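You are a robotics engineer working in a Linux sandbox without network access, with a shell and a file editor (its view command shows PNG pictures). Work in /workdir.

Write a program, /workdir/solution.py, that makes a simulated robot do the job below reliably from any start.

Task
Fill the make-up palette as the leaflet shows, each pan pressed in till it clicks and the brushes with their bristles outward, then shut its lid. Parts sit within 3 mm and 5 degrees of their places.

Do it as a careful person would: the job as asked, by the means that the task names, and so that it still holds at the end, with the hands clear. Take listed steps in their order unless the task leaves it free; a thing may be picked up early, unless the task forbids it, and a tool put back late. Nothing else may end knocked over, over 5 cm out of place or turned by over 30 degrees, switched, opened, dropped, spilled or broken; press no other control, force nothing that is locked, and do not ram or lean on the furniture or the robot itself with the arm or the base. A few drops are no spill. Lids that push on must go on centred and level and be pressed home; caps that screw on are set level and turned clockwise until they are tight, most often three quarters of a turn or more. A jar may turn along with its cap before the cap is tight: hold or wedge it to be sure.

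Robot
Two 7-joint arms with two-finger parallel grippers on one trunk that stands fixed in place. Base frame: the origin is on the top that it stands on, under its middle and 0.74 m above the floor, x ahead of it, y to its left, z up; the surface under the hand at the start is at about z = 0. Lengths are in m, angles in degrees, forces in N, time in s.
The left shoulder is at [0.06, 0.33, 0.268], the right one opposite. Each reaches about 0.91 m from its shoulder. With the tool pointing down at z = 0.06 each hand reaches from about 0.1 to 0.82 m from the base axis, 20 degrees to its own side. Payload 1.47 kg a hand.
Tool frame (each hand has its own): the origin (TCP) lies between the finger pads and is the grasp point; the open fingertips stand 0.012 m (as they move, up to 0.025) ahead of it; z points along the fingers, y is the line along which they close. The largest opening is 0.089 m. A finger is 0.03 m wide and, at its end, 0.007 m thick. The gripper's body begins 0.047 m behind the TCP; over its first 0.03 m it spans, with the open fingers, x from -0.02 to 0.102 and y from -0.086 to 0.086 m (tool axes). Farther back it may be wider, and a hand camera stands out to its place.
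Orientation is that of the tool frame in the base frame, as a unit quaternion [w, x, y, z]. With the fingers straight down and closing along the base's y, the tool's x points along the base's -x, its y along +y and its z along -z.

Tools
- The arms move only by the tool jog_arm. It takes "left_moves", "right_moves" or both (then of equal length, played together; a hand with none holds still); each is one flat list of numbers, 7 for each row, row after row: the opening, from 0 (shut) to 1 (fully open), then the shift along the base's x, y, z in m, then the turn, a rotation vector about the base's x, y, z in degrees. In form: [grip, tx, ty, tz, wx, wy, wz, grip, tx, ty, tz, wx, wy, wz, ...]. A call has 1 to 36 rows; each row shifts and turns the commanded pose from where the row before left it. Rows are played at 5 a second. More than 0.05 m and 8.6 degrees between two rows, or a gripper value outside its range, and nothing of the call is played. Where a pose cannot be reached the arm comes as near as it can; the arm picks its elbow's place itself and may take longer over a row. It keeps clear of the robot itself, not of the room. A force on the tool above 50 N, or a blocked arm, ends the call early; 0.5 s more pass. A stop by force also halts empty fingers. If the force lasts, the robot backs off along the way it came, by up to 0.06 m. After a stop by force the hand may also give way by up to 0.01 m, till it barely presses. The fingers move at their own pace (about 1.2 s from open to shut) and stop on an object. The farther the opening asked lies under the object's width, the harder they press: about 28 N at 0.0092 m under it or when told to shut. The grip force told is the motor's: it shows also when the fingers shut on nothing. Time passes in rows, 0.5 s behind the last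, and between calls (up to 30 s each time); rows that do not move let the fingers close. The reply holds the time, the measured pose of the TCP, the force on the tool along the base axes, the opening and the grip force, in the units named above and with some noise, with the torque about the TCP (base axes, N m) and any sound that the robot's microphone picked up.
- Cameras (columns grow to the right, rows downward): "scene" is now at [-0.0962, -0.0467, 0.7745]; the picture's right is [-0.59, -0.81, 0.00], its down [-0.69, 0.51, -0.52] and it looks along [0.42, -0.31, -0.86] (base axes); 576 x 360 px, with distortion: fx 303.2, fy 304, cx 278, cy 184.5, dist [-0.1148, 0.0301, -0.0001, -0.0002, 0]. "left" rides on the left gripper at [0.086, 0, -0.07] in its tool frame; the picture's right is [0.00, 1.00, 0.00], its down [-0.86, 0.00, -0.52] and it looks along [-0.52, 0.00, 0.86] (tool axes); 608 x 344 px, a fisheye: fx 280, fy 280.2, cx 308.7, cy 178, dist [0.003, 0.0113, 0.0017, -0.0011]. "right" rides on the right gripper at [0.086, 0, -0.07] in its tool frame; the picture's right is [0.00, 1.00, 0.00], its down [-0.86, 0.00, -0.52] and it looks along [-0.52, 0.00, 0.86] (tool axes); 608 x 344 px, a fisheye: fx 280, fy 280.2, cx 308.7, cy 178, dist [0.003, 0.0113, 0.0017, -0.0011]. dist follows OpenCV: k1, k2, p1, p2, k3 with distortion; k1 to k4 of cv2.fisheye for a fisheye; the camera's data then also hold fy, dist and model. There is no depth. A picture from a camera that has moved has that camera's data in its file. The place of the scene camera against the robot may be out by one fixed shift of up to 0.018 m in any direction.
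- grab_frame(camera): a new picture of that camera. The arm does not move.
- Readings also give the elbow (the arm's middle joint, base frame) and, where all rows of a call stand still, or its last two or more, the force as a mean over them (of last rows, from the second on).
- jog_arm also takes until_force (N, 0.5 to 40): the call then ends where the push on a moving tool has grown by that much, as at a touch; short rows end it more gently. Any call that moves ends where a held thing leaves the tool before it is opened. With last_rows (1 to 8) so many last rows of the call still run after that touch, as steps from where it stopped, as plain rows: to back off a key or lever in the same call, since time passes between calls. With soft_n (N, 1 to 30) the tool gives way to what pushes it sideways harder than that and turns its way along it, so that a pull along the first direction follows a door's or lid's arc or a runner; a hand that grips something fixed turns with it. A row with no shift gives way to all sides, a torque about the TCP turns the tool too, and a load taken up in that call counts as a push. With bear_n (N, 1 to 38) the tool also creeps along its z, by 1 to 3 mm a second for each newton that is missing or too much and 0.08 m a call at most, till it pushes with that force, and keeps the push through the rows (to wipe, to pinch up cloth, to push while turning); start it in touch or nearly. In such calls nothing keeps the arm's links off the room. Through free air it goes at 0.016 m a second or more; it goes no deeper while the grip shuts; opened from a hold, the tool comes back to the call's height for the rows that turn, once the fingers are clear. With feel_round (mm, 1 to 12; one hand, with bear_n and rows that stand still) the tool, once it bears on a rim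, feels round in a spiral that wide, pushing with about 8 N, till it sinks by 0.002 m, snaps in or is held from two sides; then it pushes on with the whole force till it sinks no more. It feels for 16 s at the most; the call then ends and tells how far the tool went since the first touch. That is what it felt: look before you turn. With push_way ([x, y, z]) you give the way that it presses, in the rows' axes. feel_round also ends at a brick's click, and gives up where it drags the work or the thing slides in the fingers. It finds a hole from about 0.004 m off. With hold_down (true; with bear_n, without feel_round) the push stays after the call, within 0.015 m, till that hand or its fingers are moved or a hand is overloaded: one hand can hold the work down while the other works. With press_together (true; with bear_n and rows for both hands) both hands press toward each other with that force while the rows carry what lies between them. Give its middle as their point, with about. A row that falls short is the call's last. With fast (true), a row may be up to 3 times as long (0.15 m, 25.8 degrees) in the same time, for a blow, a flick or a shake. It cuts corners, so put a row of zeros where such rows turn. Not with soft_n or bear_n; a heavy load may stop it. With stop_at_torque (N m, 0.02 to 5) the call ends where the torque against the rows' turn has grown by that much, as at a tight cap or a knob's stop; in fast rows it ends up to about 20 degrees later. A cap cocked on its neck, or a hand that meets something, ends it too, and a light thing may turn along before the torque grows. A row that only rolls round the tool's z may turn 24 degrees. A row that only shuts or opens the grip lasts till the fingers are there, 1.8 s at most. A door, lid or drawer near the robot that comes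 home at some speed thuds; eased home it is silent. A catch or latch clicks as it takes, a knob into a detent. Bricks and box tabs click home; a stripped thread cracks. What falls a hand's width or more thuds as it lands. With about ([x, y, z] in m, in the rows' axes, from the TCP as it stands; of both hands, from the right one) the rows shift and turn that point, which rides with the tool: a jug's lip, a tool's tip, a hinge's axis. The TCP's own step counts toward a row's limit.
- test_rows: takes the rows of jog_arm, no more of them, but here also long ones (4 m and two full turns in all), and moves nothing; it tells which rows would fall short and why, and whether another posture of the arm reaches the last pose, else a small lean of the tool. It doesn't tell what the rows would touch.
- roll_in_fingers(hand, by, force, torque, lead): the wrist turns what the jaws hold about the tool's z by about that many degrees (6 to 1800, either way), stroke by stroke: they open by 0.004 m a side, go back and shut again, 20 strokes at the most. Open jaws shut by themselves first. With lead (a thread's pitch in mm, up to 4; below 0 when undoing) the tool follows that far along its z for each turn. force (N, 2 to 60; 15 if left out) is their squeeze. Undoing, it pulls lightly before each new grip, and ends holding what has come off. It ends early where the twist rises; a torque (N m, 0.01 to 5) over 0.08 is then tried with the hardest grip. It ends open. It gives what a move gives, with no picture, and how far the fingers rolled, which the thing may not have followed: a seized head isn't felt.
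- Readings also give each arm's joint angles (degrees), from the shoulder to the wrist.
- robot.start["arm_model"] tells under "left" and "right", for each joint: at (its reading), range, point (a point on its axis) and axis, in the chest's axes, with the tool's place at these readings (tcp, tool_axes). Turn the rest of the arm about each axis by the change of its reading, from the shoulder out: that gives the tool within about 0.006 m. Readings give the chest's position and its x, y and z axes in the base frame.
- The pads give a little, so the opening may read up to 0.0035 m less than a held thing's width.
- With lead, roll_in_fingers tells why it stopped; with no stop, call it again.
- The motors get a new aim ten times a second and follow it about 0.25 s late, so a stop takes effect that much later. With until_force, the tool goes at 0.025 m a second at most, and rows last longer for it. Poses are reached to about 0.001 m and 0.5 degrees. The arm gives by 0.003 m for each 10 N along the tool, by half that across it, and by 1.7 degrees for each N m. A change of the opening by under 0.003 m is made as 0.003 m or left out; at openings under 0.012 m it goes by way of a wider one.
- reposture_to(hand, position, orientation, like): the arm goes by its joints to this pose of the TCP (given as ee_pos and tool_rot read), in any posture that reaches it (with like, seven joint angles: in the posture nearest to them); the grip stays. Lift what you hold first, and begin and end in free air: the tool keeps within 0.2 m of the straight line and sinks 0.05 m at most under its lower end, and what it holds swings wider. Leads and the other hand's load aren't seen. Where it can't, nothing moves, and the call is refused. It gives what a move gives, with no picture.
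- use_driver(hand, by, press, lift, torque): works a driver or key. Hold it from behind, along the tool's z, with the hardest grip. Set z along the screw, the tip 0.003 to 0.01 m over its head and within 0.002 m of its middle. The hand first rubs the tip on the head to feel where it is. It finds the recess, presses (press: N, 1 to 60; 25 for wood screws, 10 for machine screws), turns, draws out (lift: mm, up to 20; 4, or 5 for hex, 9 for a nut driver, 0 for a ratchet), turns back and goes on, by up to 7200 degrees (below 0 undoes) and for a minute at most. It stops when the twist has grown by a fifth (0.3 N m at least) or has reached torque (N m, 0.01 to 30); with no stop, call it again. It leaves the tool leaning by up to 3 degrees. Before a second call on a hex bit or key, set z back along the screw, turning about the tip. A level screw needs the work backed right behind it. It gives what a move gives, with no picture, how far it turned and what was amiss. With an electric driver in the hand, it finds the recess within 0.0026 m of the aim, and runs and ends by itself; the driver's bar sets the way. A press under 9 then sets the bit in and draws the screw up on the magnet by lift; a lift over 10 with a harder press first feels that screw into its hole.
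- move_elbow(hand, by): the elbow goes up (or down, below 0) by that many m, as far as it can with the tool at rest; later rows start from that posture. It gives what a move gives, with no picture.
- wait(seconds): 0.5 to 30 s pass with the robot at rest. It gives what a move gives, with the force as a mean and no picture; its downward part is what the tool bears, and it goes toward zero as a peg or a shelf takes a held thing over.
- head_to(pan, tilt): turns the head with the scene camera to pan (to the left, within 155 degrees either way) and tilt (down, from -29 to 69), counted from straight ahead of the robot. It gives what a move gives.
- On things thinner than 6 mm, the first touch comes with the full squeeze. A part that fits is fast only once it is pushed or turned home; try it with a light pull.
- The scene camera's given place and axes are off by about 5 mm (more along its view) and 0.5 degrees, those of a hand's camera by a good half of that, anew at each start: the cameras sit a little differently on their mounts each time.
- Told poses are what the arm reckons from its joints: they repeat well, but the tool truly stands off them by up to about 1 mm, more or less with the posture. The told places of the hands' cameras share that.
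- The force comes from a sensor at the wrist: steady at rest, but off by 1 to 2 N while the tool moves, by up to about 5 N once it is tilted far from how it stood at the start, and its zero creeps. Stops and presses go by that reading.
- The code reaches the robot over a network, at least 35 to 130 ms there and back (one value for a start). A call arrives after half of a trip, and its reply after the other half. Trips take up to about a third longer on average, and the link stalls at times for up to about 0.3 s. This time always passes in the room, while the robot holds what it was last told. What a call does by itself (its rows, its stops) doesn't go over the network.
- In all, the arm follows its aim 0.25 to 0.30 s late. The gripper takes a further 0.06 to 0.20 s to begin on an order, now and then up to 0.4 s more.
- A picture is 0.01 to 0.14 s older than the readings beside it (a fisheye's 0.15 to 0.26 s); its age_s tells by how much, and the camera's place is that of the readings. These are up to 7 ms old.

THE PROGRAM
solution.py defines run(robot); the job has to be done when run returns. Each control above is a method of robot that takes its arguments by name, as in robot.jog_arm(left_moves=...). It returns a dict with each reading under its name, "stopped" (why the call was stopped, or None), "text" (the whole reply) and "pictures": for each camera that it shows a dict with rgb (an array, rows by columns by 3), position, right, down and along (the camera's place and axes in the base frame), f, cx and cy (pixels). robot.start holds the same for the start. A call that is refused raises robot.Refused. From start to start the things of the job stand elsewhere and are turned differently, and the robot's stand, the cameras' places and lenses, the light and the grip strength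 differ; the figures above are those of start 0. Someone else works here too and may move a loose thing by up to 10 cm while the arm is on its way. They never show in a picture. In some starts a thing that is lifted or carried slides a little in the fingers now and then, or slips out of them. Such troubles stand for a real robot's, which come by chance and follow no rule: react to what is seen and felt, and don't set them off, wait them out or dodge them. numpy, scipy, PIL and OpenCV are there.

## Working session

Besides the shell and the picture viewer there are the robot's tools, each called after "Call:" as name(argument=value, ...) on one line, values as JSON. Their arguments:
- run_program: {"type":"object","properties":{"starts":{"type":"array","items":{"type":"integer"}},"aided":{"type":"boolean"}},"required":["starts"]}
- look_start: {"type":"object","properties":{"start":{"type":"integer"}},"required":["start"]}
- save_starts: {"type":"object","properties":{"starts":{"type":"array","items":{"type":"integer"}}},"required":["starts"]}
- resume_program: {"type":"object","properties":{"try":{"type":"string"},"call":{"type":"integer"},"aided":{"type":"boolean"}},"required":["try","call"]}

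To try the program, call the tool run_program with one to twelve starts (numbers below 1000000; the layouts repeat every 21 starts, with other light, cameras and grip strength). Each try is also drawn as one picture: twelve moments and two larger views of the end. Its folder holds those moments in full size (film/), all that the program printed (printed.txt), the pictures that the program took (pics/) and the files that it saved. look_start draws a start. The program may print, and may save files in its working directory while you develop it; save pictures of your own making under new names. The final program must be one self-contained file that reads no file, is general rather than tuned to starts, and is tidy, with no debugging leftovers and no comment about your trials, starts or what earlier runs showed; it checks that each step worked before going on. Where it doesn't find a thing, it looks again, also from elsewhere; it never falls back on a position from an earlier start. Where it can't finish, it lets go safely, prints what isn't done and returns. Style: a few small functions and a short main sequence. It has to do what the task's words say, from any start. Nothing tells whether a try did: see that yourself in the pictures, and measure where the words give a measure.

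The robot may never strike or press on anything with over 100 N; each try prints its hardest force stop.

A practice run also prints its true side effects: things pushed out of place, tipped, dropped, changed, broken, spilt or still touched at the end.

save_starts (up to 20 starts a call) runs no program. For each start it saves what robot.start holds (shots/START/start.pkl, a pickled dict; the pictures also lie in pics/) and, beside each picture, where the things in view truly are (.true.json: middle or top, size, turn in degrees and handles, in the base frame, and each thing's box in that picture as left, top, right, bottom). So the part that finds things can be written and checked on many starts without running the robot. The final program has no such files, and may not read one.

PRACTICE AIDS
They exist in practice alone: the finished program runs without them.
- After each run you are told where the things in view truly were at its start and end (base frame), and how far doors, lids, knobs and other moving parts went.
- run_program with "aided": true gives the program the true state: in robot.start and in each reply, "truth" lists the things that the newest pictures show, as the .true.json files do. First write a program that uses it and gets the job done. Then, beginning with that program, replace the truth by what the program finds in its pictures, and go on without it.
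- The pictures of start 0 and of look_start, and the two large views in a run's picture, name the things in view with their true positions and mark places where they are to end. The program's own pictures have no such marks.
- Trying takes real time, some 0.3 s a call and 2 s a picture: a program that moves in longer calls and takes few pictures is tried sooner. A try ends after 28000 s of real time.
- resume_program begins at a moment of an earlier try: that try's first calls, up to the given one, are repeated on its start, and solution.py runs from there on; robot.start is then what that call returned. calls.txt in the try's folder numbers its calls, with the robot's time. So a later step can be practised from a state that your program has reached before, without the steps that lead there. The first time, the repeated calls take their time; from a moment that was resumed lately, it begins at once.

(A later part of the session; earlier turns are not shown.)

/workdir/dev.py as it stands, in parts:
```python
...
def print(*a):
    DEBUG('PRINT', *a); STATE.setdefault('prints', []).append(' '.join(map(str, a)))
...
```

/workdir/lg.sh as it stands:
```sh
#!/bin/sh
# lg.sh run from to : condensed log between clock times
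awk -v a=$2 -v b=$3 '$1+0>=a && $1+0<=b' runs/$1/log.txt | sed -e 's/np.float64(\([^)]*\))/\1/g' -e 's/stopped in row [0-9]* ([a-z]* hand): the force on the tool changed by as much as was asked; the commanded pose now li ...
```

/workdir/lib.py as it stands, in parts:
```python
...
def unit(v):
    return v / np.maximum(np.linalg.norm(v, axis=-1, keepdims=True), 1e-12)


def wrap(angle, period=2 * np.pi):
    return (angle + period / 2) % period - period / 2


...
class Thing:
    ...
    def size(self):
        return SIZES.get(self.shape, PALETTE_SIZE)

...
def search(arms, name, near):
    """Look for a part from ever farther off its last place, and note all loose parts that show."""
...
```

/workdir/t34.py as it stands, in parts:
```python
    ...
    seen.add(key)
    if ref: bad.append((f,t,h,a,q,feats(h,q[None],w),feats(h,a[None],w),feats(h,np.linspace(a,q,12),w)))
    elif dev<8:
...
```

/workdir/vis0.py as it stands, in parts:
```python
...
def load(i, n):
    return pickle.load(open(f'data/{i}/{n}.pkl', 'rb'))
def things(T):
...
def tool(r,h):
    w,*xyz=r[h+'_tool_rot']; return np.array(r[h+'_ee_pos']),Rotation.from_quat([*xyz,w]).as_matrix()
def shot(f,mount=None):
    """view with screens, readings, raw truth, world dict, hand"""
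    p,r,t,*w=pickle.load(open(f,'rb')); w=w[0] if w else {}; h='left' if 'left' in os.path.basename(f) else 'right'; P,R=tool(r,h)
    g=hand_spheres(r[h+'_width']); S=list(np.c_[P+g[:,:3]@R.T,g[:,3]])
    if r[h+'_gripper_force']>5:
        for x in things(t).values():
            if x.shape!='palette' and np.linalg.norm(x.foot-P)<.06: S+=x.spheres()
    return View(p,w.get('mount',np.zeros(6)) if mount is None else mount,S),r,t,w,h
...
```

```bash
cd /workdir && sed -i 's/    if ref: bad.append/    if ref and a is None: a=q\n    if ref: bad.append/' t34.py && python3 t34.py 'runs/027*/log.txt' | sed 's/, / /g' | cut -c1-220 | head -60
```

```text
1742 {'other': 8 'mast': 22 '04': 183 '05': 132 '06': 100 '07': 47 '14': 106 '15': 57 '16': 64 '17': 6 '25': 53 '26': 79 '27': 4 '35': 60 '36': 133 '37': 93 '47': 43 '57': 29 'q4': 157}
/ 536 r [34 -35 0 24 101 -41 -54] [43 -31 1 21 45 8 -45] G  | P 
/ 536 r [34 -35 0 24 101 -41 -54] [42 -31 1 21 45 8 -45] G  | P 
/ 536 r [34 -35 0 24 101 -41 -54] [-4 -28 2 22 62 2 5] G  | P 
/ 536 r [34 -35 0 24 101 -41 -54] [57 -31 -19 21 50 -3 26] G  | P 
/ 536 r [34 -35 0 24 101 -41 -54] [23 -32 29 24 57 0 -74] G  | P 
/ 536 r [34 -35 0 24 101 -41 -54] [80 -32 -28 31 33 16 -40] G  | P 
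/ 536 r [34 -35 0 24 101 -41 -54] [2 -16 36 27 63 -10 -16] G  | P 
/ 78 l [80 -67 -13 50 -5 129 -152] [78 -74 -14 37 -7 124 -153] G  | P 
/ 224 l [34 -72 -14 37 -7 122 -152] [32 -79 -17 26 -10 117 -153] G 17:2 | P mast:25 17:2
/ 229 l [-2 -80 -2 33 -2 113 -3] [-2 -89 -2 21 -2 110 -3] G 17:1 27:5 | P 17:1 27:5
/ 255 l [-34 20 -3 109 2 89 -107] [-81 39 -4 125 2 86 -84] G other:2 | P other:2
/ 361 l [12 -69 -10 38 -14 111 -118] [35 -80 -18 26 -11 117 -150] G mast:15 17:4 | P mast:15 17:4
/ 386 l [1 17 -32 101 25 96 -127] [-54 55 -69 128 50 97 -102] G other:8 | P other:8
/ 500 l [19 -38 -20 56 133 -62 55] [44 -46 -24 31 170 -88 30] G 17:0 36:128 37:49 57:23 | P 17:0 36:128 37:49 57:23
/ 507 l [116 -88 -9 50 -12 138 106] [122 -112 -10 28 -15 139 114] G 04:176 17:2 37:48 | P 04:176 17:2 37:48
/ 649 l [20 -69 -10 37 -5 121 -164] [19 -76 -11 25 -7 115 -165] G 17:0 | P 17:0
/ 657 l [78 -62 -9 77 -12 138 65] [82 -93 -13 36 -16 128 72] G  | P 
/ 800 l [21 -44 -19 42 152 -81 48] [40 -45 -22 31 171 -88 27] G 17:0 36:128 37:47 57:23 | P 17:0 36:128 37:47 57:23
/ 808 l [98 79 -170 47 13 126 -72] [101 98 -165 23 17 121 -72] G 17:1 | P 17:1
/ 819 r [11 -12 27 101 11 63 61] [35 -5 50 51 14 25 -15] G  | P 
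/ 833 l [-38 19 5 108 -3 89 -79] [-87 39 7 125 -4 86 -81] G other:4 | P other:4
/ 1101 l [70 -59 -18 38 162 -76 -92] [66 -64 -19 27 163 -90 -123] G 17:4 36:120 37:91 57:19 | P 17:4 36:120 37:91 57:19
/ 1127 l [0 20 -36 102 30 98 -128] [-53 62 -84 129 64 103 -105] G other:2 | P other:2
/ 1184 r [-3 -20 0 141 2 91 156] [-21 -43 32 154 7 79 145] G  | P 
/ 1240 l [34 -5 -90 54 -4 118 -86] [61 65 -172 78 12 142 -106] G  | P 
/ 1240 l [34 -5 -90 54 -4 118 -86] [48 45 -129 46 6 125 -97] G  | P 
/ 1240 l [34 -5 -90 54 -4 118 -86] [-12 -27 -54 42 -3 112 -121] G  | P 
/ 1265 l [117 -66 9 115 131 121 -87] [106 -93 15 126 156 139 -93] G other:6 | P other:6
/ 57 l [28 -34 -43 55 -32 70 40] [22 -80 -22 38 -9 123 -120] G  | P 
/ 61 l [24 -76 -14 47 -16 121 57] [26 -85 -17 35 -19 119 60] G  | P 
/ 68 l [154 -56 -10 47 -1 131 -165] [154 -60 -11 35 -2 124 -165] G 17:5 | P 17:5
/ 207 r [-1 -22 8 48 -12 72 101] [-31 -71 -6 25 -2 111 -168] G 07:46 17:2 | P 07:46 17:2
/ 207 r [-1 -22 8 48 -12 72 101] [-1 -90 -12 22 -13 112 39] G 17:8 | P 17:8
/ 467 l [42 63 -165 64 18 149 75] [20 -16 -94 44 -4 145 4] G 37:78 | P 37:72 47:44
/ 475 l [4 -40 -34 87 -15 142 -22] [26 -106 -30 31 -21 128 -72] G mast:21 04:167 17:7 | P mast:21 04:167 17:7
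/ 593 r [19 -41 0 37 137 -61 -103] [1 -53 -14 30 169 -82 -141] G 17:7 36:132 57:31 | P 17:7 36:132 57:31
/ 727 r [92 84 -148 38 22 105 -32] [80 94 -165 23 17 117 -48] G 17:4 | P 17:4
/ 876 l [26 54 -160 82 7 143 133] [38 85 -152 29 20 122 138] G 17:8 | P 17:8
/ 999 r [-13 -55 -6 39 -11 104 -88] [6 -92 -13 22 -15 114 45] G 07:50 17:6 | P 07:50 17:6
/ 1020 l [-17 -32 -25 51 98 -40 81] [11 -59 -37 34 163 -90 81] G 17:7 36:135 37:80 57:19 | P 17:7 36:135 37:80 57:19
/ 1227 r [28 -26 2 42 9 80 -150] [48 -26 4 42 -7 80 147] G  | P 
/ 1397 r [27 -24 2 43 9 80 -150] [48 -24 4 43 -7 80 147] G  | P 
/ 1663 r [-9 -54 -1 81 -1 99 -79] [-17 -87 -1 21 -1 108 -18] G  | P 
/ 1792 r [106 24 -42 60 -2 84 155] [34 -21 -3 45 8 79 -147] G  | P 
/ 2124 r [32 -21 -2 45 7 79 -149] [43 -23 7 44 -7 79 144] G  | P 
/ 2189 r [-32 -27 35 48 0 70 90] [2 -91 -13 22 -14 113 42] G 17:7 | P 17:7
/ 2245 l [58 -20 1 75 0 95 -55] [97 -56 -52 36 -24 117 -153] G  | P 
/ 2518 r [7 -46 0 30 170 -70 -169] [5 -54 -15 30 168 -83 -138] G 17:6 36:131 57:30 | P 17:6 36:131 57:30
/ 2631 r [-7 4 1 46 24 113 33] [41 34 -56 43 49 156 -26] G 57:27 | P 57:27
/ 3016 r [7 -60 33 38 130 -80 -101] [-6 -51 -12 30 171 -81 -147] G 07:49 17:7 36:133 | P 07:49 17:7 36:133
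/ 558 r [-29 -46 -4 28 10 83 -128] [51 -34 2 12 -19 70 149] G  | P 
/ 593 r [29 -29 -29 26 68 -12 62] [103 -54 -55 16 132 -64 -6] G 06:99 07:38 16:50 36:133 | P 06:99 07:38 16:50 36:133
/ 733 r [78 33 -98 27 10 74 140] [1 -47 -41 46 11 108 -116] G  | P 07:38
/ 797 r [15 -16 -30 60 69 13 120] [64 -50 -56 18 134 -61 133] G 07:47 16:57 | P 07:47 16:57
/ 824 r [-28 17 -9 63 -16 71 152] [-35 -28 -15 16 13 68 -148] G  | P 
/ 847 r [-30 5 -7 47 -18 67 154] [9 -52 -64 17 -23 71 -115] G  | P 
/ 870 r [-28 6 -8 47 -18 68 154] [-82 -31 33 18 32 76 -167] G  | P 
/ 909 r [-18 -6 -33 24 -10 12 141] [8 30 -76 33 -67 -45 154] G  | P 
/ 51 l [40 -24 -67 80 -27 95 -62] [22 -30 -90 86 -30 87 -156] G mast:20 | P mast:20
```

```bash
cd /workdir && cat >> t34.py <<'EOF'
print('ZZ')
big=[(int(np.degrees(abs(q-a)[6])),int(w*1e3),ref) for f,t,h,a,q,ref,dev,T,w in rows if a is not None and abs(q-a)[6]>3.2]
print('ok',sorted(set((d//10*10,w>45) for d,w,r in big if not r))); print('refused',sorted(set((d,w) for d,w,r in big if r)))
out=[]
for f,t,h,a,q,g,s,p in bad:
    if abs(q-a)[6]<4.2:
        k=min(p,key=p.get); out.append('%s:%d'%(k,p[k]*1e3))
print(' '.join(sorted(out)))
for k in ('17','27','07','other','mast','57','37'): print(k,np.histogram(np.array(ok[k])*1e3,[-20,0,5,10,15,20,25,30,40,50])[0])
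EOF
python3 t34.py 'runs/027*/log.txt' | sed 's/, / /g' | sed -n '/^strays/,$p' | cut -c1-900; ./lg.sh 027_start0 515 537 170
```

```text
strays [('/' 90.7 3 5.2) ('/' 257.1 1 21.5) ('/' 290.6 0 5.0) ('/' 371.3 1 4.9) ('/' 413.4 0 5.5) ('/' 553.8 3 17.2) ('/' 591.9 64 0.9) ('/' 719.5 2 6.3) ('/' 818.0 2 4.6) ('/' 960.7 3 5.0) ('/' 98.2 5 5.4) ('/' 133.3 1 8.1) ('/' 191.4 60 2.4) ('/' 40.5 2 6.8) ('/' 55.8 259 6.7) ('/' 78.5 1 6.4) ('/' 113.2 0 6.4) ('/' 150.0 1 7.9) ('/' 275.4 3 4.9) ('/' 313.3 6 6.1) ('/' 367.9 3 6.5) ('/' 406.7 3 6.1) ('/' 474.6 3 5.3) ('/' 492.9 1 6.0) ('/' 539.8 1 7.3) ('/' 553.5 3 6.6) ('/' 622.1 3 5.2) ('/' 640.3 0 6.0) ('/' 657.1 5 5.2) ('/' 693.5 1 9.9) ('/' 707.5 1 6.5) ('/' 792.9 2 5.0) ('/' 868.5 3 4.8) ('/' 902.5 3 4.8) ('/' 987.1 0 9.6) ('/' 1001.0 4 6.6) ('/' 1010.6 5 6.2) ('/' 1146.8 4 6.1) ('/' 1189.5 22 1.8) ('/' 1261.6 1 5.2) ('/' 1290.4 4 5.4) ('/' 1307.1 4 5.7) ('/' 30.5 1 6.8) ('/' 108.5 5 5.7) ('/' 220.2 0 4.7) ('/' 307.1 1 6.0) ('/' 318.7 0 6.8) ('/' 326.0 0 6.1) ('/' 430.0 1 5.9) ('
ZZ
ok [(180 False) (180 True) (190 False) (190 True) (200 False) (200 True) (210 False) (210 True) (220 False) (220 True) (230 False) (230 True) (240 False) (240 True) (250 False) (250 True) (260 False) (260 True) (270 True) (280 False) (290 False) (300 False) (310 False) (310 True)]
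refused [(235 30) (256 30) (258 0) (269 0) (269 30) (273 0) (276 30) (293 10) (297 30) (300 30) (302 30) (321 30)]
07:38 07:47 17:0 17:0 17:0 17:0 17:1 17:1 17:1 17:1 17:11 17:14 17:19 17:2 17:2 17:22 17:28 17:4 17:4 17:4 17:40 17:42 17:5 17:5 17:6 17:6 17:7 17:7 17:7 17:7 17:7 17:8 17:8 57:27 57:35 57:51 57:54 57:54 57:54 57:54 57:54 57:54 57:54 57:54 57:54 57:54 57:54 57:54 57:54 57:54 mast:37 mast:38 mast:47 other:19 other:2 other:2 other:21 other:4 other:6 other:8
17 [ 0  2  9  9  7 14 18 21 14]
27 [ 2  4  6  5  2  6 15  7 19]
07 [0 0 0 0 0 1 0 3 7]
other [ 0  4  3  2  3  5 10  8 43]
mast [ 0  0  0  0  4  6  7 39 39]
57 [ 0  0  0  0  2  0  7 13 14]
37 [0 0 0 0 0 0 0 0 0]
 518.0 hop right [11, -43, -21, 15, 58, -16, -102] [ 0.445 -0.494 0.307] dev 4 T 4.0 True w 0.0 
 520.1 hop right [21, -56, -37, 16, 119, -75, -106] [ 0.146 -0.553 0.198] dev 2 T 2.1 True w 0.0 
 521.6 hop right [3, -76, -69, 18, 129, -82, -88] [ 0.046 -0.465 0.107] dev 2 T 1.5 True w 0.0 
 523.0 jog right 0 0.038 {} p [0.0457, -0.4647, 0.1064] off F [0.7, 0.0, 0.8] w 0.0379 
 524.2 look 44 sight right
 524.2 sight frost [ 0.0498 -0.4514 0. ] err [-0.2 -0.4 0. ] -0.9
 528.3 jog right 5 None {uf: 6} p [0.0506, -0.4502, 0.0344] off [ 0.3 -0.2 0.6] F [0.5, -0.1, 0.7] w 0.0379 
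 529.7 jog right 0 0 {} p [0.0507, -0.45, 0.0343] off F [0.4, -0.1, 0.8] w 0.03 
 531.1 jog right 4 None {} p [0.0448, -0.4645, 0.1066] off [-0.5 0.2 -0.1] F [0.2, 0.0, 0.3] w 0.03 
 533.6 hop right [-1, -69, -58, 24, 142, -84, -94] [ 0.045 -0.465 0.167] dev 0 T 2.5 True w 0.03 
 535.1 hop right [17, -53, -30, 24, 121, -63, -74] [ 0.22 -0.561 0.242] dev 1 T 1.5 True w 0.03 
 536.6 hop right [35, -36, -1, 23, 100, -42, -53] [ 0.43 -0.343 0.321] dev 1 T 1.5 True w 0.03 
 536.6 REFUSED reposture_to it found no way there; nothing moved
 536.6 strayed to [34, -35, 0, 24, 101, -41, -54] it found no way there; nothing moved
 536.6 hop right [43, -31, 1, 21, 45, 8, -45] [ 0.395 -0.055 0.266] dev 56 T 0.0 False w 0.03 
 536.6 REFUSED reposture_to it found no way there; nothing moved
 536.6 strayed to [34, -35, 0, 24, 101, -41, -54] it found no way there; nothing moved
 536.6 hop right [42, -31, 1, 21, 45, 8, -45] [ 0.396 -0.055 0.266] dev 55 T 0.0 False w 0.03 
 536.6 REFUSED reposture_to it found no way there; nothing moved
 536.6 strayed to [34, -35, 0, 24, 101, -41, -54] it found no way there; nothing moved
 536.6 hop right [42, -31, 1, 21, 45, 8, -45] [ 0.396 -0.055 0.266] dev 55 T 0.0 False w 0.03 
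 536.6 PRINT the right arm found no way
 536.6 REFUSED reposture_to it found no way there; nothing moved
 536.6 strayed to [34, -35, 0, 24, 101, -41, -54] it found no way there; nothing moved
 536.6 hop right [-4, -28, 2, 22, 62, 2, 5] [ 0.488 -0.409 0.256] dev 59 T 0.0 False w 0.03 
 536.6 REFUSED reposture_to it found no way there; nothing moved
 536.6 strayed to [34, -35, 0, 24, 101, -41, -54] it found no way there; nothing moved
 536.6 hop right [-4, -28, 2, 22, 62, 2, 5] [ 0.488 -0.409 0.256] dev 59 T 0.0 False w 0.03 
 536.6 REFUSED reposture_to it found no way there; nothing moved
 536.6 strayed to [34, -35, 0, 24, 101, -41, -54] it found no way there; nothing moved
 536.6 hop right [-4, -28, 2, 22, 62, 2, 5] [ 0.488 -0.409 0.256] dev 59 T 0.0 False w 0.03 
 536.6 PRINT the right arm found no way
 536.6 REFUSED reposture_to it found no way there; nothing moved
 536.6 strayed to [34, -35, 0, 24, 101, -41, -54] it found no way there; nothing moved
 536.6 hop right [57, -31, -19, 21, 50, -3, 26] [ 0.437 -0.096 0.266] dev 80 T 0.0 False w 0.03 
 536.6 REFUSED reposture_to it found no way there; nothing moved
 536.6 strayed to [34, -35, 0, 24, 101, -41, -54] it found no way there; nothing moved
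 536.6 hop right [57, -31, -19, 21, 50, -3, 26] [ 0.437 -0.096 0.266] dev 80 T 0.0 False w 0.03 
 536.6 REFUSED reposture_to it found no way there; nothing moved
 536.6 strayed to [34, -35, 0, 24, 101, -41, -54] it found no way there; nothing moved
 536.6 hop right [57, -31, -19, 21, 50, -3, 26] [ 0.437 -0.096 0.266] dev 80 T 0.0 False w 0.03 
 536.6 PRINT the right arm found no way
 536.6 REFUSED reposture_to it found no way there; nothing moved
 536.6 strayed to [34, -35, 0, 24, 101, -41, -54] it found no way there; nothing moved
 536.6 hop right [23, -32, 29, 24, 57, 0, -74] [ 0.401 -0.038 0.298] dev 44 T 0.0 False w 0.03 
 536.6 REFUSED reposture_to it found no way there; nothing moved
 536.6 strayed to [34, -35, 0, 24, 101, -41, -54] it found no way there; nothing moved
 536.6 hop right [23, -32, 29, 24, 57, 0, -74] [ 0.401 -0.038 0.298] dev 44 T 0.0 False w 0.03 
 536.6 REFUSED reposture_to it found no way there; nothing moved
 536.6 strayed to [34, -35, 0, 24, 101, -41, -54] it found no way there; nothing moved
 536.6 hop right [23, -32, 29, 24, 57, 0, -74] [ 0.401 -0.038 0.298] dev 44 T 0.0 False w 0.03 
 536.6 PRINT the right arm found no way
 536.6 REFUSED reposture_to it found no way there; nothing moved
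 536.6 strayed to [34, -35, 0, 24, 101, -41, -54] it found no way there; nothing moved
 536.6 hop right [80, -32, -28, 31, 33, 16, -40] [0.336 0.046 0.322] dev 68 T 0.0 False w 0.03 
 536.6 REFUSED reposture_to it found no way there; nothing moved
 536.6 strayed to [34, -35, 0, 24, 101, -41, -54] it found no way there; nothing moved
 536.6 hop right [80, -32, -28, 31, 33, 16, -40] [0.336 0.046 0.322] dev 68 T 0.0 False w 0.03 
 536.6 REFUSED reposture_to it found no way there; nothing moved
 536.6 strayed to [34, -35, 0, 24, 101, -41, -54] it found no way there; nothing moved
 536.6 hop right [80, -32, -28, 31, 33, 16, -40] [0.336 0.046 0.322] dev 68 T 0.0 False w 0.03 
 536.6 PRINT the right arm found no way
 536.6 REFUSED reposture_to it found no way there; nothing moved
 536.6 strayed to [34, -35, 0, 24, 101, -41, -54] it found no way there; nothing moved
 536.6 hop right [2, -16, 36, 27, 63, -10, -16] [ 0.49 -0.147 0.229] dev 37 T 0.0 False w 0.03 
 536.6 REFUSED reposture_to it found no way there; nothing moved
 536.6 strayed to [34, -35, 0, 24, 101, -41, -54] it found no way there; nothing moved
 536.6 hop right [2, -16, 36, 27, 63, -10, -16] [ 0.49 -0.147 0.229] dev 37 T 0.0 False w 0.03 
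 536.6 REFUSED reposture_to it found no way there; nothing moved
 536.6 strayed to [34, -35, 0, 24, 101, -41, -54] it found no way there; nothing moved
 536.6 hop right [2, -16, 36, 27, 63, -10, -16] [ 0.49 -0.147 0.229] dev 37 T 0.0 False w 0.03 
 536.6 PRINT the right arm found no way
```

```bash
cd /workdir && cat > sm.py <<'EOF'
import re,sys
# sm.py run [from to] : summary of a log; with -q only the steps with a mishap
args=[a for a in sys.argv[1:] if a!='-q']; quiet='-q' in sys.argv
a,b=(float(args[1]),float(args[2])) if len(args)>1 else (0,1e9); lines=['']
for l in open(f'runs/{args[0]}/log.txt'):
    m=re.match(r' *([\d.]+) +(\w+) (.*)',l)
    if not m or not a<=float(m[1])<=b: continue
    k,r=m[2],re.sub(r"np.float64\((.*?)\)",r"\1",m[3]); r=re.sub(r"[(),']","",r); r=re.sub(r' +',' ',r); s=None
    e=re.search(r'err \[ ?(\S+) (\S+) (\S+?) ?\] (\S+)',r)
    if k=='plan': lines.append('%d '%float(m[1])+r.replace('right ','R').replace('left ','L').replace(' True',''))
    elif k=='sight' and e and max(abs(float(e[1])),abs(float(e[2])))>2: s='s(%s %s)'%(e[1],e[2])
    elif k=='palette' and e and (max(abs(float(e[1])),abs(float(e[2])))>2.5 or float(r.split()[-1])<.45): s='P(%s %s %s %s)'%(e[1],e[2],e[4],r.split()[-1])
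    elif k=='touch': s='t'+r.split()[-1]
    elif k=='press': s='p'+'/'.join(r.split()[-2:])
    elif k=='PRINT': s='!'+r.replace('the ','').replace(' arm found no way',' noway')[:50]
    elif k=='REFUSED': s='X'
    elif k in('needs','lid','shut','note'): s=k+' '+re.sub(r'(\d\.\d\d)\d+',r'\1',r)[:48]
    if s and not (s=='X' and lines[-1].endswith('X')): lines[-1]+=' '+s
for l in lines:
    if not quiet or re.search(r'!|X|s\(|P\(|t\S+ t|note|p[2-9]',l): print(l[:330])
EOF
python3 sm.py 027_start0 0 1150 -q; echo; python3 sm.py 027_start1; echo; python3 sm.py 027_start2 0 330; echo;  python3 sm.py 027_start7 0 640 -q
```

```text
115 champagne [R180 0 0.9 R0 0 0.4] t4.0 t5.0 t3.0 t3.7 t4.8 t5.6 t4.3 t4.7 t4.9 t6.4 t4.7 t2.5 p0.1/1
235 copper None !fingers did not get hold of copper
345 plum [L270 -15 1.9 L0 -15 1.2] t3.9 t5.4 t4.0 t3.3 t5.2 t5.3 t3.6 t4.1 t3.2 t4.6 t5.3 t1.5 p6.7/1
437 petal [R30 0 1.4 R0 0 0.8] P(1.5 -6.6 -0.3 0.42) t5.6 t5.2 t5.0 t5.2 t5.4 t3.8 t5.5 t5.8 t1.3 p0.3/1
514 frost [R270 -15 4.0 R0 -15 1.0] X !right noway X !right noway X !right noway X !right noway X !right noway X !right noway
565 frost [L180 0 1.0 L180 0 0.9] !frost slipped out !stopped left hand: held thing left tool; commanded
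625 slate [L90 0 0.1 L180 0 0.1] t1.3 p8.1/1
653 moss [R180 15 1.0 R180 15 2.0] t4.0 t5.0 t3.2 t3.5 t4.7 t5.6 t4.9 t4.9 t3.4 t4.2 t1.8 p-0.2/1
767 navy [L90 -15 1.7 L0 -15 2.0] t1.7 p6.6/0 p11.9/1
813 poppy [L30 0 1.1 L180 0 1.2] P(2.3 -14.1 0.5 0.19) t1.1 p6.8/1
896 white brush [R180 0 1.0 R180 0 1.3] t4.1 t2.5 p2.0/0 !white brush does not click in !white brush is nowhere to be seen !white brush is nowhere to be seen


125 champagne [L90 15 1.7 L0 15 1.2] t5.5 t3.3 t7.0 t6.6 t6.0 t6.8 t6.6 t6.5 !champagne slipped out

 !right noway X !left noway
135 champagne [R180 0 3.0 R0 0 0.5] t4.3 t3.5 t4.9 t4.6 t5.0 !champagne slipped out X !left noway X !left noway X !left noway

127 champagne [L90 0 0.7 L180 0 0.6] t3.3 t5.0 t3.1 t4.5 t5.4 t5.0 t4.0 t5.2 t1.4 p0.5/1
210 gilt [L0 0 0.8 L180 0 0.1] t4.2 t7.4 t7.9 t4.3 p0.2/1
246 copper [R270 0 1.0 R0 0 0.6] t3.1 t4.8 t5.1 t2.9 p0.0/1
327 plum [R270 0 0.3 R0 0 0.8] t3.7 t5.4 t5.4 t1.6 p-0.2/1
365 petal [L30 0 1.4 L180 0 0.6] !fingers did not get hold of petal
419 frost [L0 0 0.3 L180 0 0.9] !fingers did not get hold of frost
447 frost [R90 0 0.9 R180 0 0.5] P(0.1 6. -0.3 0.28) !stopped right hand: arm was blocked forearm on som t7.5 t9.0 !frost slipped out X !left noway !frost is nowhere to be seen X !left noway
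```

```bash
cd /workdir && python3 sm.py 027_start3 -q | grep -v "^[0-9]* [a-z ]*None False" | cut -c1-200 | head -30; echo; python3 sm.py 027_start6 -q | cut -c1-260 | head -24
```

```text
 X !left noway X !left noway X !left noway
134 champagne [R180 0 0.4 R0 0 0.7] !champagne slipped out
154 champagne [R0 0 0.3 R0 0 0.7] s(2.3 -0.3) !champagne slipped out X !right noway X !right noway !champagne is nowhere to be seen X !right noway !champagne is nowhere to be seen X !right noway X !le
1111 gilt [R90 0 0.3 R0 0 0.7] !fingers did not get hold of gilt
1134 gilt [R270 0 1.5 R0 0 1.1] t6.3 t6.5 t6.0 t3.6 p0.7/1
1177 copper [R0 0 1.7 R0 0 0.4] t6.3 t6.9 t5.6 t5.6 t6.8 t6.6 t6.6 t5.5 X !right noway t5.5 t6.7 t5.0 t4.9 t6.7 t6.5 t5.4 t6.6 P(2.8 0.1 0.4 0.84) P(2.8 0.2 0.4 0.82) !copper does not go into its well
1278 copper [R0 0 0.1 R0 0 0.5] t3.8 t5.6 t5.1 t1.9 p1.0/1
1310 cocoa [R270 0 0.4 R0 0 0.4] s(2.4 0.8) t8.1 t6.0 t7.9 t6.5 t7.7 t13.2 t7.6 t8.0 p3.9/0 p4.4/0 !cocoa does not click in
1372 cocoa [R270 45 2.2 R180 45 2.0] s(-146.4 213.3) !cocoa lies otherwise than was planned for
1379 cocoa [R270 0 0.3 R0 0 0.4] s(-146.9 213.6) P(-4.6 -4.1 -0.5 0.17) X !right noway t16.4 t13.5 p12.5/1
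1445 petal None !stopped left hand: force on tool passed its limit 
1459 petal None !stopped left hand: force on tool passed its limit 
1463 petal None !stopped left hand: force on tool passed its limit 
1467 petal None !stopped left hand: force on tool passed its limit 
1471 petal None !stopped left hand: force on tool passed its limit 
1475 petal None !stopped left hand: force on tool passed its limit 
1480 petal None !stopped left hand: force on tool passed its limit 
1484 petal None s(0.2 3.1) s(3.3 3.3)
1516 petal [L330 0 0.4 L180 0 0.4] t2.0 p9.3/1
1544 frost [L0 15 0.9 L0 15 0.8] t3.9 t4.4 t5.5 t3.9 t5.5 t5.3 t5.7 t5.4 t4.8 t5.0 t5.6 t2.7 p-0.2/1
1623 slate [L0 0 0.3 L180 0 0.2] !slate is not where it was X !right noway
1715 moss [R180 45 3.6 R180 45 2.1] s(2.3 -0.3) t4.3 t5.8 t5.9 t4.7 t5.8 t5.9 t6.5 t4.7 X !right noway t4.6 t5.8 t5.7 t4.6 t5.4 t5.9 t6.2 t4.7 !moss does not go into its well s(3.1 2.4)
1855 moss [R180 0 1.2 R180 0 0.8] s(3.2 0.2) t6.4 t7.2 t6.5 t6.6 t7.9 t7.6 t7.6 t4.1 p1.2/1
1901 lagoon [L180 -15 1.6 L180 -15 1.0] t4.3 t4.0 t5.8 t4.2 t5.5 t12.4 t5.7 t4.5 t4.4 t2.2 p0.6/1
2009 poppy [L240 15 1.9 L180 15 0.6] t4.0 t3.5 t5.0 t5.3 t3.7 t5.0 t5.2 t5.4 t1.7 p8.1/1
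2081 pink brush [R0 0 0.9 R0 0 0.7] P(1.9 -5.9 0.4 0.32) X !right noway P(3. 0.3 0.4 0.67) P(2.7 0.3 0.3 0.75) P(2.8 0.2 0.6 0.56) t4.4 t4.6 t3.2 t4.9 t4.7 t2.4 p2.7/0 !pink brush does not click in X 
3213 white brush [L180 -15 1.1 L180 -15 1.1] s(1.4 2.1) P(0.5 0.7 0.2 0.39) t0.4 p0.3/0 !Not done: [champagne slate pink brush] 2.443460952

 X !left noway !left noway !left noway !left noway !left noway
130 champagne [R180 0 0.4 R0 0 0.4] !champagne slipped out
156 champagne None False needs {white brush: 1.53} P(-0.4 -2.7 -0.3 0.73) lid left -1 0.69 0.0 2.44 1.53 Thingname=palette sha lid held True 0.00 None [2.3 0.4 1.8]
230 champagne None False !there is no way to take champagne
230 champagne None False !there is no way to take champagne
230 champagne None False !there is no way to take champagne
230 champagne None False !there is no way to take champagne
230 champagne None False !there is no way to take champagne
230 champagne None False !there is no way to take champagne
230 champagne None False !there is no way to take champagne
230 gilt [L0 0 0.6 L180 0 0.6] P(-2.9 -2.3 -0.3 0.74) lid left -1 0.69 0.0 1.53 2.44 Thingname=palette sha lid held True 0.00 None [-0.4 -0.6 1.2]
273 gilt [L0 0 0.1 L180 0 0.1] t16.9 t16.4 t16.4 t16.5 t16.7 t16.3 t16.7 t15.7 t16.6 t16.3 t16.2 t16.2 t16.1 t16.2 t16.5 t15.4 !gilt does not go into its well
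371 gilt [L0 0 0.1 L180 0 0.2] t16.4 t16.4 t16.4 t16.4 t16.7 t16.4 t16.9 t15.4 t16.6 t16.5 t16.4 t16.4 t16.5 t16.2 t16.7 t14.8 !gilt does not go into its well
465 gilt [L0 0 0.1 L180 0 0.2] t17.1 t16.4 t15.9 t15.6 t15.9 t14.8 t15.5 t12.2 p5.0/0 p5.3/0 !gilt does not click in !gilt is nowhere to be seen !gilt is nowhere to be seen !gilt is nowhere to be seen !gilt is nowhere to be seen !gilt is nowhere to be seen !gi
1165 copper [R0 0 0.6 R180 0 0.9] P(-11.9 8.5 -0.2 0.25) t4.5 t5.6 t3.8 t3.8 t4.6 t5.2 t4.5 t5.7 !copper does not go into its well X !right noway X !right noway
1277 cocoa [L0 0 0.7 L180 0 0.8] t3.9 t5.7 t5.6 t1.7 p7.8/1
1327 plum [L90 -15 1.4 L0 -15 0.6] s(-2.4 -0.9) t3.4 t4.3 t5.6 t4.0 t5.7 t11.9 t5.4 t5.7 t2.1 p6.9/1
1401 petal [R270 -15 2.7 R180 -15 1.1] P(-1.7 -13.4 0.6 0.44) t5.5 t5.5 t5.7 t5.5 t5.5 t5.3 t5.5 t5.5 P(-0.6 -1.1 1.4 0.44) t3.8 t3.8 t4.8 t4.0 t4.6 t5.2 t4.8 t5.1 !petal does not go into its well
1516 petal [R270 0 0.5 R180 0 0.6] t4.8 t5.3 t5.5 t4.5 t3.1 t5.1 t5.0 t4.9 t1.5 p0.8/1
1579 frost [R90 0 1.0 R0 0 1.1] t3.1 t5.1 t3.9 t3.2 t5.6 t5.2 t4.8 t5.3 t4.1 t5.2 t2.8 p0.4/1
1649 slate [L90 0 2.1 L180 0 0.7] P(-0.3 -1.6 -0.5 0.44) t4.3 t5.7 t3.4 t4.2 t6.1 t5.8 t5.2 t5.0 t4.6 t8.8 t7.3 t6.2 p0.4/1
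1777 lagoon [R90 -15 1.3 R0 -15 2.3] t3.3 t4.1 t5.1 t4.4 t5.5 t11.8 t4.6 t5.0 t1.7 p0.3/1
1907 pink brush [L0 0 0.7 L0 0 0.6] P(-0.8 -1. 0.6 0.44) t3.9 t5.2 t0.9 p1.0/0
1949 white brush [R0 0 0.5 R0 0 1.3] t0.4 p0.9/0 !Not done: [champagne gilt] 2.443460952792061
```

```bash
cd /workdir && cat > t35.py <<'EOF'
import re,sys,glob
# each slip: time since the grip, since lift, the calls in between
for f in sorted(glob.glob(sys.argv[1])):
    L=open(f).read().split('\n'); n=0; t0=None
    for i,l in enumerate(L):
        m=re.match(r' *([\d.]+) +jog (\w+) 0 0 \{\} p (\[.*?\]).* w ([\d.]+)',l)
        if m and float(m[4])>.005: n+=1; t0=float(m[1]); i0=i; p0=m[3]
        if 'PRINT' in l and 'slipped out' in l:
            s=''
            for x in L[i0+1:i+1]:
                m=re.match(r' *([\d.]+) +(\w+) (.*)',x)
                if m[2] in('jog','hop','look'):
                    p=re.search(r'\[ ?(-?0\.\d+),? +(-?0\.\d+),? +(0\.\d+) *\]',m[3]); s+=' %s@%.0f%s'%(m[2][0],float(m[1])-t0,'(%.2f %.2f %.2f)'%tuple(map(float,p.groups())) if p else '')
            print(f[5:16],'grip',n,l.split('PRINT')[1].split()[0],'at %.1f'%(float(l.split()[0])-t0),s[:100],'...' if len(s)>100 else '',s[100:][-90:])
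    print(f[5:16],'grips',n)
EOF
python3 t35.py 'runs/02[07]*/log.txt'; ./lg.sh 027_start3 144 154 230; ./lg.sh 027_start3 160 175 230
```

```text
020_start0/ grips 9
020_start2/ grips 31
020_start7/ grip 22 pink at 1.3  j@1(0.38 0.19 0.10)  
020_start7/ grips 29
027_start0/ grip 8 frost at 1.9   
027_start0/ grips 16
027_start1/ grip 1 champagne at 38.3  j@2(0.17 -0.23 0.11) h@5(0.34 -0.00 0.12) l@6 j@8(0.35 0.01 0.06) j@10(0.35 0.01 0.05) j@11(0.34 0. ... @31(0.34 0.01 0.05) j@32(0.34 -0.00 0.11) h@35(0.24 -0.06 0.24) l@36 h@38(0.29 -0.04 0.24)
027_start1/ grips 1
027_start2/ grip 1 champagne at 28.3  j@1(0.45 -0.42 0.11) h@5(0.46 -0.24 0.28) h@6(0.33 -0.11 0.12) h@8(0.18 0.01 0.23) h@10(0.29 0.01 0 ...  0.05) j@24(0.29 0.02 0.04) j@25(0.29 0.01 0.05) j@27(0.29 0.01 0.04) j@28(0.29 0.02 0.05)
027_start2/ grips 1
027_start3/ grip 1 champagne at 1.3   
027_start3/ grip 2 champagne at 6.9  j@1(0.36 -0.33 0.11) h@3(0.36 -0.33 0.17) h@4(0.30 -0.06 0.11) l@6  
027_start3/ grips 18
027_start4/ grips 23
027_start5/ grips 18
027_start6/ grip 1 champagne at 5.0  j@1(0.42 -0.57 0.10) h@3(0.42 -0.57 0.23) h@5(0.33 -0.20 0.11)  
027_start6/ grips 19
027_start7/ grip 7 frost at 33.1  j@1(0.37 -0.22 0.11) h@3(0.33 -0.08 0.12) h@5(0.24 0.03 0.11) l@6 h@13(0.32 -0.07 0.24) l@14 h@17(0 ...  0.05) j@27(0.24 0.02 0.05) j@28(0.24 0.02 0.05) j@30(0.24 0.02 0.05) j@31(0.24 0.02 0.05)
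027_start7/ grips 7
 144.2 look 21 sight right
 144.2 sight champagne [ 0.3618 -0.3304 0. ] err [1.8 0.6 0. ] 0.6
 148.2 jog right 5 None {uf: 6} p [0.361, -0.3297, 0.0311] off [-0.8 0.7 0.6] F [0.1, -0.2, -0.1] w 0.0383 
 149.4 jog right 0 0 {} p [0.361, -0.3297, 0.0312] off F [0.0, -0.3, 0.2] w 0.0301 
 150.7 PRINT champagne slipped out
 153.6 hop right [0, -57, 0, 23, 0, 65, 0] [ 0.331 -0.331 0.27 ] dev 0 T 2.9 True w 0.0 
 160.0 look 23 sight right
 160.0 sight champagne [ 0.3643 -0.3323 0. ] err [ 2.3 -0.3 0. ] 0.9
 164.0 jog right 5 None {uf: 6} p [0.3642, -0.3324, 0.0304] off [-0.1 -0.1 -0.1] F [0.1, -0.1, 0.0] w 0.038 
 165.2 jog right 0 0 {} p [0.3641, -0.3324, 0.0305] off F [0.2, -0.3, 0.0] w 0.0301 
 166.6 jog right 4 None {} p [0.3643, -0.3321, 0.1058] off [0. 0.2 0.3] F [0.2, 0.0, -0.1] w 0.0301 
 167.8 hop right [-6, -29, 5, 25, 3, 54, 74] [ 0.364 -0.332 0.166] dev 0 T 1.2 True w 0.0301 
 169.6 hop right [-4, -16, 53, 32, 19, 44, 127] [ 0.301 -0.06 0.113] dev 0 T 1.8 True w 0.0301 
 170.7 look 24 check_palette right
 170.7 palette [ 0.2558 -0.1557 0. ] 266.87 err [1.8 0.3 0. ] -0.1 share 0.67
 172.1 PRINT champagne slipped out
 173.5 jog right 4 None {} p [0.3007, -0.0599, 0.114] off [-0.3 0.1 0.5] F [0.0, 0.1, 0.0] w 0.0 
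```

```bash
cd /workdir && cat > t36.py <<'EOF'
from vis0 import *
import re,sys
# for each insertion: true in-hand pose, true aim error, first touch
rows=[]
for f in sorted(glob.glob(sys.argv[1])):
    d=os.path.dirname(f); L=open(f).read().split('\n'); sg=None
    for i,l in enumerate(L):
        m=re.search(r' sight ([a-z ]+) \[(.*?)\] err \[(.*?)\]',l)
        if m: name=m[1]; sg=np.array(m[2].split(),float); se=np.array(m[3].split(),float)
        m=re.search(r'jog (\w+) 0 0 \{\} p (\[.*?\]).* w ([\d.]+)',l)
        if m and float(m[3])>.005: pg=np.array(eval(m[2]))
        m=re.search(r'look (\d+) check_palette',l)
        if not m: continue
        nxt=[x for x in L[i+1:i+6]]; t=[x for x in nxt if ' touch ' in x]
        if not t: continue
        v,r,tr,w,h=shot(glob.glob(f'{d}/p{int(m[1]):03d}_*')[0]); P,R=tool(r,h); T=things(tr)
        if name not in T or 'palette' not in T: continue
        pe=np.array(re.search(r'err \[(.*?)\]',nxt[0])[1].split(),float); tj=[x for x in nxt if 'until_force' in x][0]
        off=np.array(re.search(r'off \[(.*?)\]',tj)[1].split(),float)
        raw_=[x for x in tr if x['name'].startswith(name.split()[0]+' ') and ('pan' in x['name'] or 'brush' in x['name'])][0]
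        A=np.c_[unit(np.cross(R[:,1],Z))*-1,unit(R[:,1]*(1,1,0)),Z]; A[:,0]*=np.sign(A[:,0]@R[:,0])
        c=(np.array(raw_['centre'])-P)@A*1e3; lean=np.arcsin(np.clip(R[:,2]@A[:,0],-1,1))
        # expected centre in the same axes, from the grip
        horiz=np.linalg.norm((sg-pg)[:2]); ez=(sg[2]+T[name].size[2]/2-pg[2])*1e3
        ex=np.sign(c[0])*horiz*1e3
        yawe=np.degrees(wrap(T[name].yaw-np.arctan2(A[1,0],A[0,0]),np.pi/2)) if T[name].shape!='round' else 0
        ih=c-(ex,0,ez); pa=pe@A; oa=off@A; tot=ih[:2]+pa[:2]+oa[:2]
        rows.append((d[-2:],h[0],name[:4],np.degrees(lean),*ih,raw_['tilt'],yawe,*pa[:2],*oa[:2],*tot,float(t[0].split()[-1])))
if len(sys.argv)>2:
  for r in rows: print('%s %s %s %3.0f ih %4.1f %4.1f %4.1f tilt %2.0f yaw %4.1f pal %4.1f %4.1f off %4.1f %4.1f tot %4.1f %4.1f t %.1f'%r)
N=np.array([r[4:] for r in rows]); g=(abs(N[:,5:7]).max(1)<4)&(N[:,-1]<9); print(len(N),g.sum()); print('ih3 tilt yaw pal2 off2 tot2 t'); print(N[g].mean(0).round(2)); print(N[g].std(0).round(2))
print('slides',np.sort(N[:,2])[:12].round(1)); print('tilts',np.sort(N[:,3])[-12:])
e=abs(N[g][:,9:11]).max(1); t=N[g][:,-1]+np.minimum(N[g][:,2],0)*(N[g][:,2]<-1.5)
for a,b in ((0,.5),(.5,1),(1,1.5),(1.5,2),(2,3),(3,9)): print(a,b,np.sort(t[(e>=a)&(e<b)]).round(1))
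pickle.dump(rows,open('ins.pkl','wb'))
EOF
python3 t36.py 'runs/027*/log.txt'
```

```text
104 96
ih3 tilt yaw pal2 off2 tot2 t
[ 0.21 -0.08 -0.31  0.24 -0.   -0.23  0.17  0.01 -0.02 -0.01  0.07  2.97]
[0.83 0.39 0.77 0.52 0.31 0.89 0.98 0.41 0.47 1.07 0.96 1.64]
slides [-72.9  -3.5  -3.5  -2.8  -2.6  -2.2  -2.1  -1.8  -1.2  -1.2  -0.9  -0.8]
tilts [ 1.  1.  1.  1.  1.  1.  1.  1.  1.  2.  3. 10.]
0 0.5 [1.1 1.3 1.3 1.4 1.4 1.5 1.6 1.6 1.7 1.7 3.2 3.8 4.2 4.3 4.8]
0.5 1 [0.4 0.5 1.1 1.1 1.3 1.3 1.3 1.4 1.4 1.4 1.5 1.6 1.7 1.7 1.9 2.  2.  2.
 2.2 2.9 3.1 3.1 3.2 3.3 3.4 3.5 3.7 4.2 4.3 4.5 4.8]
1 1.5 [0.  1.4 1.5 1.5 1.6 1.6 1.7 1.7 2.  2.8 2.9 3.  3.3 3.3 3.4 3.9 4.  4.1
 4.2 4.3 4.6]
1.5 2 [1.1 1.6 1.7 1.7 1.8 2.1 2.9 3.3 3.4 3.8 3.9 3.9 3.9 4.  4.  4.  4.3 4.4
 4.9 5.5]
2 3 [0.4 4.  4.1 4.2 4.4 4.5 4.8 5.3 5.6]
3 9 []
```

```bash
cd /workdir && python3 - <<'EOF'
import pickle,glob
p,r,t,w=pickle.load(open(glob.glob('runs/027_start5/p020*')[0],'rb'))
print({k:v for k,v in r.items() if k.startswith('right') or k in('text',)})
for x in t:
    if 'palette' in x['name'] or 'champ' in x['name']: print(x)
EOF
cat x_settle.py | head -30
```

```text
{'text': 'clock: 169.5\nleft_ee_pos: [0.2396, 0.6411, 0.4222]\nleft_tool_rot: [0.002, 0.941, -0.337, 0.0]\nleft_force: [0.1, 0.3, 0.0]\nleft_mean force: [-0.09, 0.21, -0.07]\nleft_moment: [-0.03, 0.01, 0.0]\nleft_width: 0.0887\nleft_gripper_force: 0.1\nleft_joint angles: [-60.1, -19.9, 0.1, 104.8, 0.0, 95.3, -99.5]\nleft_elbow: [0.0352, 0.2858, 0.561]\nright_ee_pos: [0.3287, -0.3553, 0.1137]\nright_tool_rot: [0.0, -0.609, 0.793, 0.0]\nright_force: [-0.7, 0.5, -0.6]\nright_mean force: [-0.69, 0.56, -0.5]\nright_moment: [-0.08, -0.09, 0.0]\nright_width: 0.0299\nright_gripper_force: 27.6\nright_joint angles: [-8.5, -30.6, 3.5, 165.4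, 2.5, 45.2, 97.6]\nright_elbow: [-0.0421, -0.311, 0.547]\nchest position: [0.0, -0.0001, 0.268]\nchest axes: [[1.0, 0.0, 0.0], [0.0, 1.0, 0.0], [0.0, 0.0, 1.0]]\nhead pan, tilt: [0.1, 68.8]', 'right_ee_pos': [0.3287, -0.3553, 0.1137], 'right_tool_rot': [0.0, -0.609, 0.793, 0.0], 'right_force': [-0.7, 0.5, -0.6], 'right_mean force': [-0.69, 0.56, -0.5], 'right_moment': [-0.08, -0.09, 0.0], 'right_width': 0.0299, 'right_gripper_force': 27.6, 'right_joint angles': [-8.5, -30.6, 3.5, 165.4, 2.5, 45.2, 97.6], 'right_elbow': [-0.0421, -0.311, 0.547]}
{'name': 'make-up palette', 'centre': [0.265, -0.439, 0.007], 'size': [0.244, 0.136, 0.013], 'yaw': -105.0, 'tilt': 0, 'foot_top_z': [0.0, 0.013]}
{'name': 'champagne eye shadow pan', 'centre': [0.329, -0.354, 0.089], 'size': [0.03, 0.03, 0.012], 'yaw': -105.0, 'tilt': 0, 'foot_top_z': [0.083, 0.095]}
{'name': 'make-up palette lid', 'centre': [0.391, -0.473, 0.052], 'handles': [[0.445, -0.487, 0.099]], 'moves': 'turns', 'axis': [0.26, 0.97, 0.0], 'pivot': [0.333, -0.457, 0.013], 'now': 140.0, 'shut_open': [0.0, 140.0]}

def _run(robot):
    world = World(); arms = Arms(robot, world); clear_the_view(arms)
    T = STATE['all']; world.palette = T['palette']; world.parts = {n: t for n, t in T.items() if n != 'palette'}
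    gx, gy = np.moveaxis(grid(GRID_CORNER, GRID_STEP, GRID_SHAPE)[:, :, 0, :2], -1, 0)
    world.set_heights(np.where((gx > .5) | (gy > .05), .27, 0)); world.wall -= .015
    def twice(h, tag):
        a = arms.look(h); r0 = arms.reading; arms.note(robot.wait(seconds=.7)); b = arms.look(h)
        g = [np.float32(v.picture['rgb'][30:158, 176:432].mean(2)) for v in (a, b)]
        s = cv2.phaseCorrelate(*[cv2.GaussianBlur(x, (0, 0), .7) for x in g], cv2.createHanningWindow((256, 128), cv2.CV_32F))[0]
        w = cv2.findTransformECC(g[0], g[1], np.eye(2, 3, dtype=np.float32), cv2.MOTION_TRANSLATION)[1][:, 2]
        DEBUG('SETTLE', tag, np.round(s, 2), np.round(w, 2), a.picture['age_s'], np.round((b.picture['position'] - a.picture['position']) * 1e3, 1),
              np.round((np.array(arms.reading[h + '_ee_pos']) - r0[h + '_ee_pos']) * 1e3, 1))
    h = 'right'; n = 0
    for name, part in world.parts.items():
        G = grips(world, part, h, 0, QUARTER_TURNS)
        if not G or G[0].cost > 1.6: continue
        arms.go(h, G[0].posture, .04); twice(h, 'hop'); n += 1
        p, R = arms.pose(h); arms.jog(h, [(p + .04 * Z + .02 * X, R)]); twice(h, 'jog')
        if n in (1, 3):
            for d in (.0005, .002, .005, .012):
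                p0 = arms.pose(h)[0]; out = []
                for k in range(1, 7):
                    arms.note(robot.jog_arm(right_moves=[.04 / .089, 0, 0, -d, 0, 0, 0])); out.append(np.round((arms.pose(h)[0] - p0 + k * d * Z) * 1e3, 1).tolist())
                DEBUG('NOISE', d, out); arms.jog(h, [(p + .04 * Z, R)])
        if n == 5: break
```

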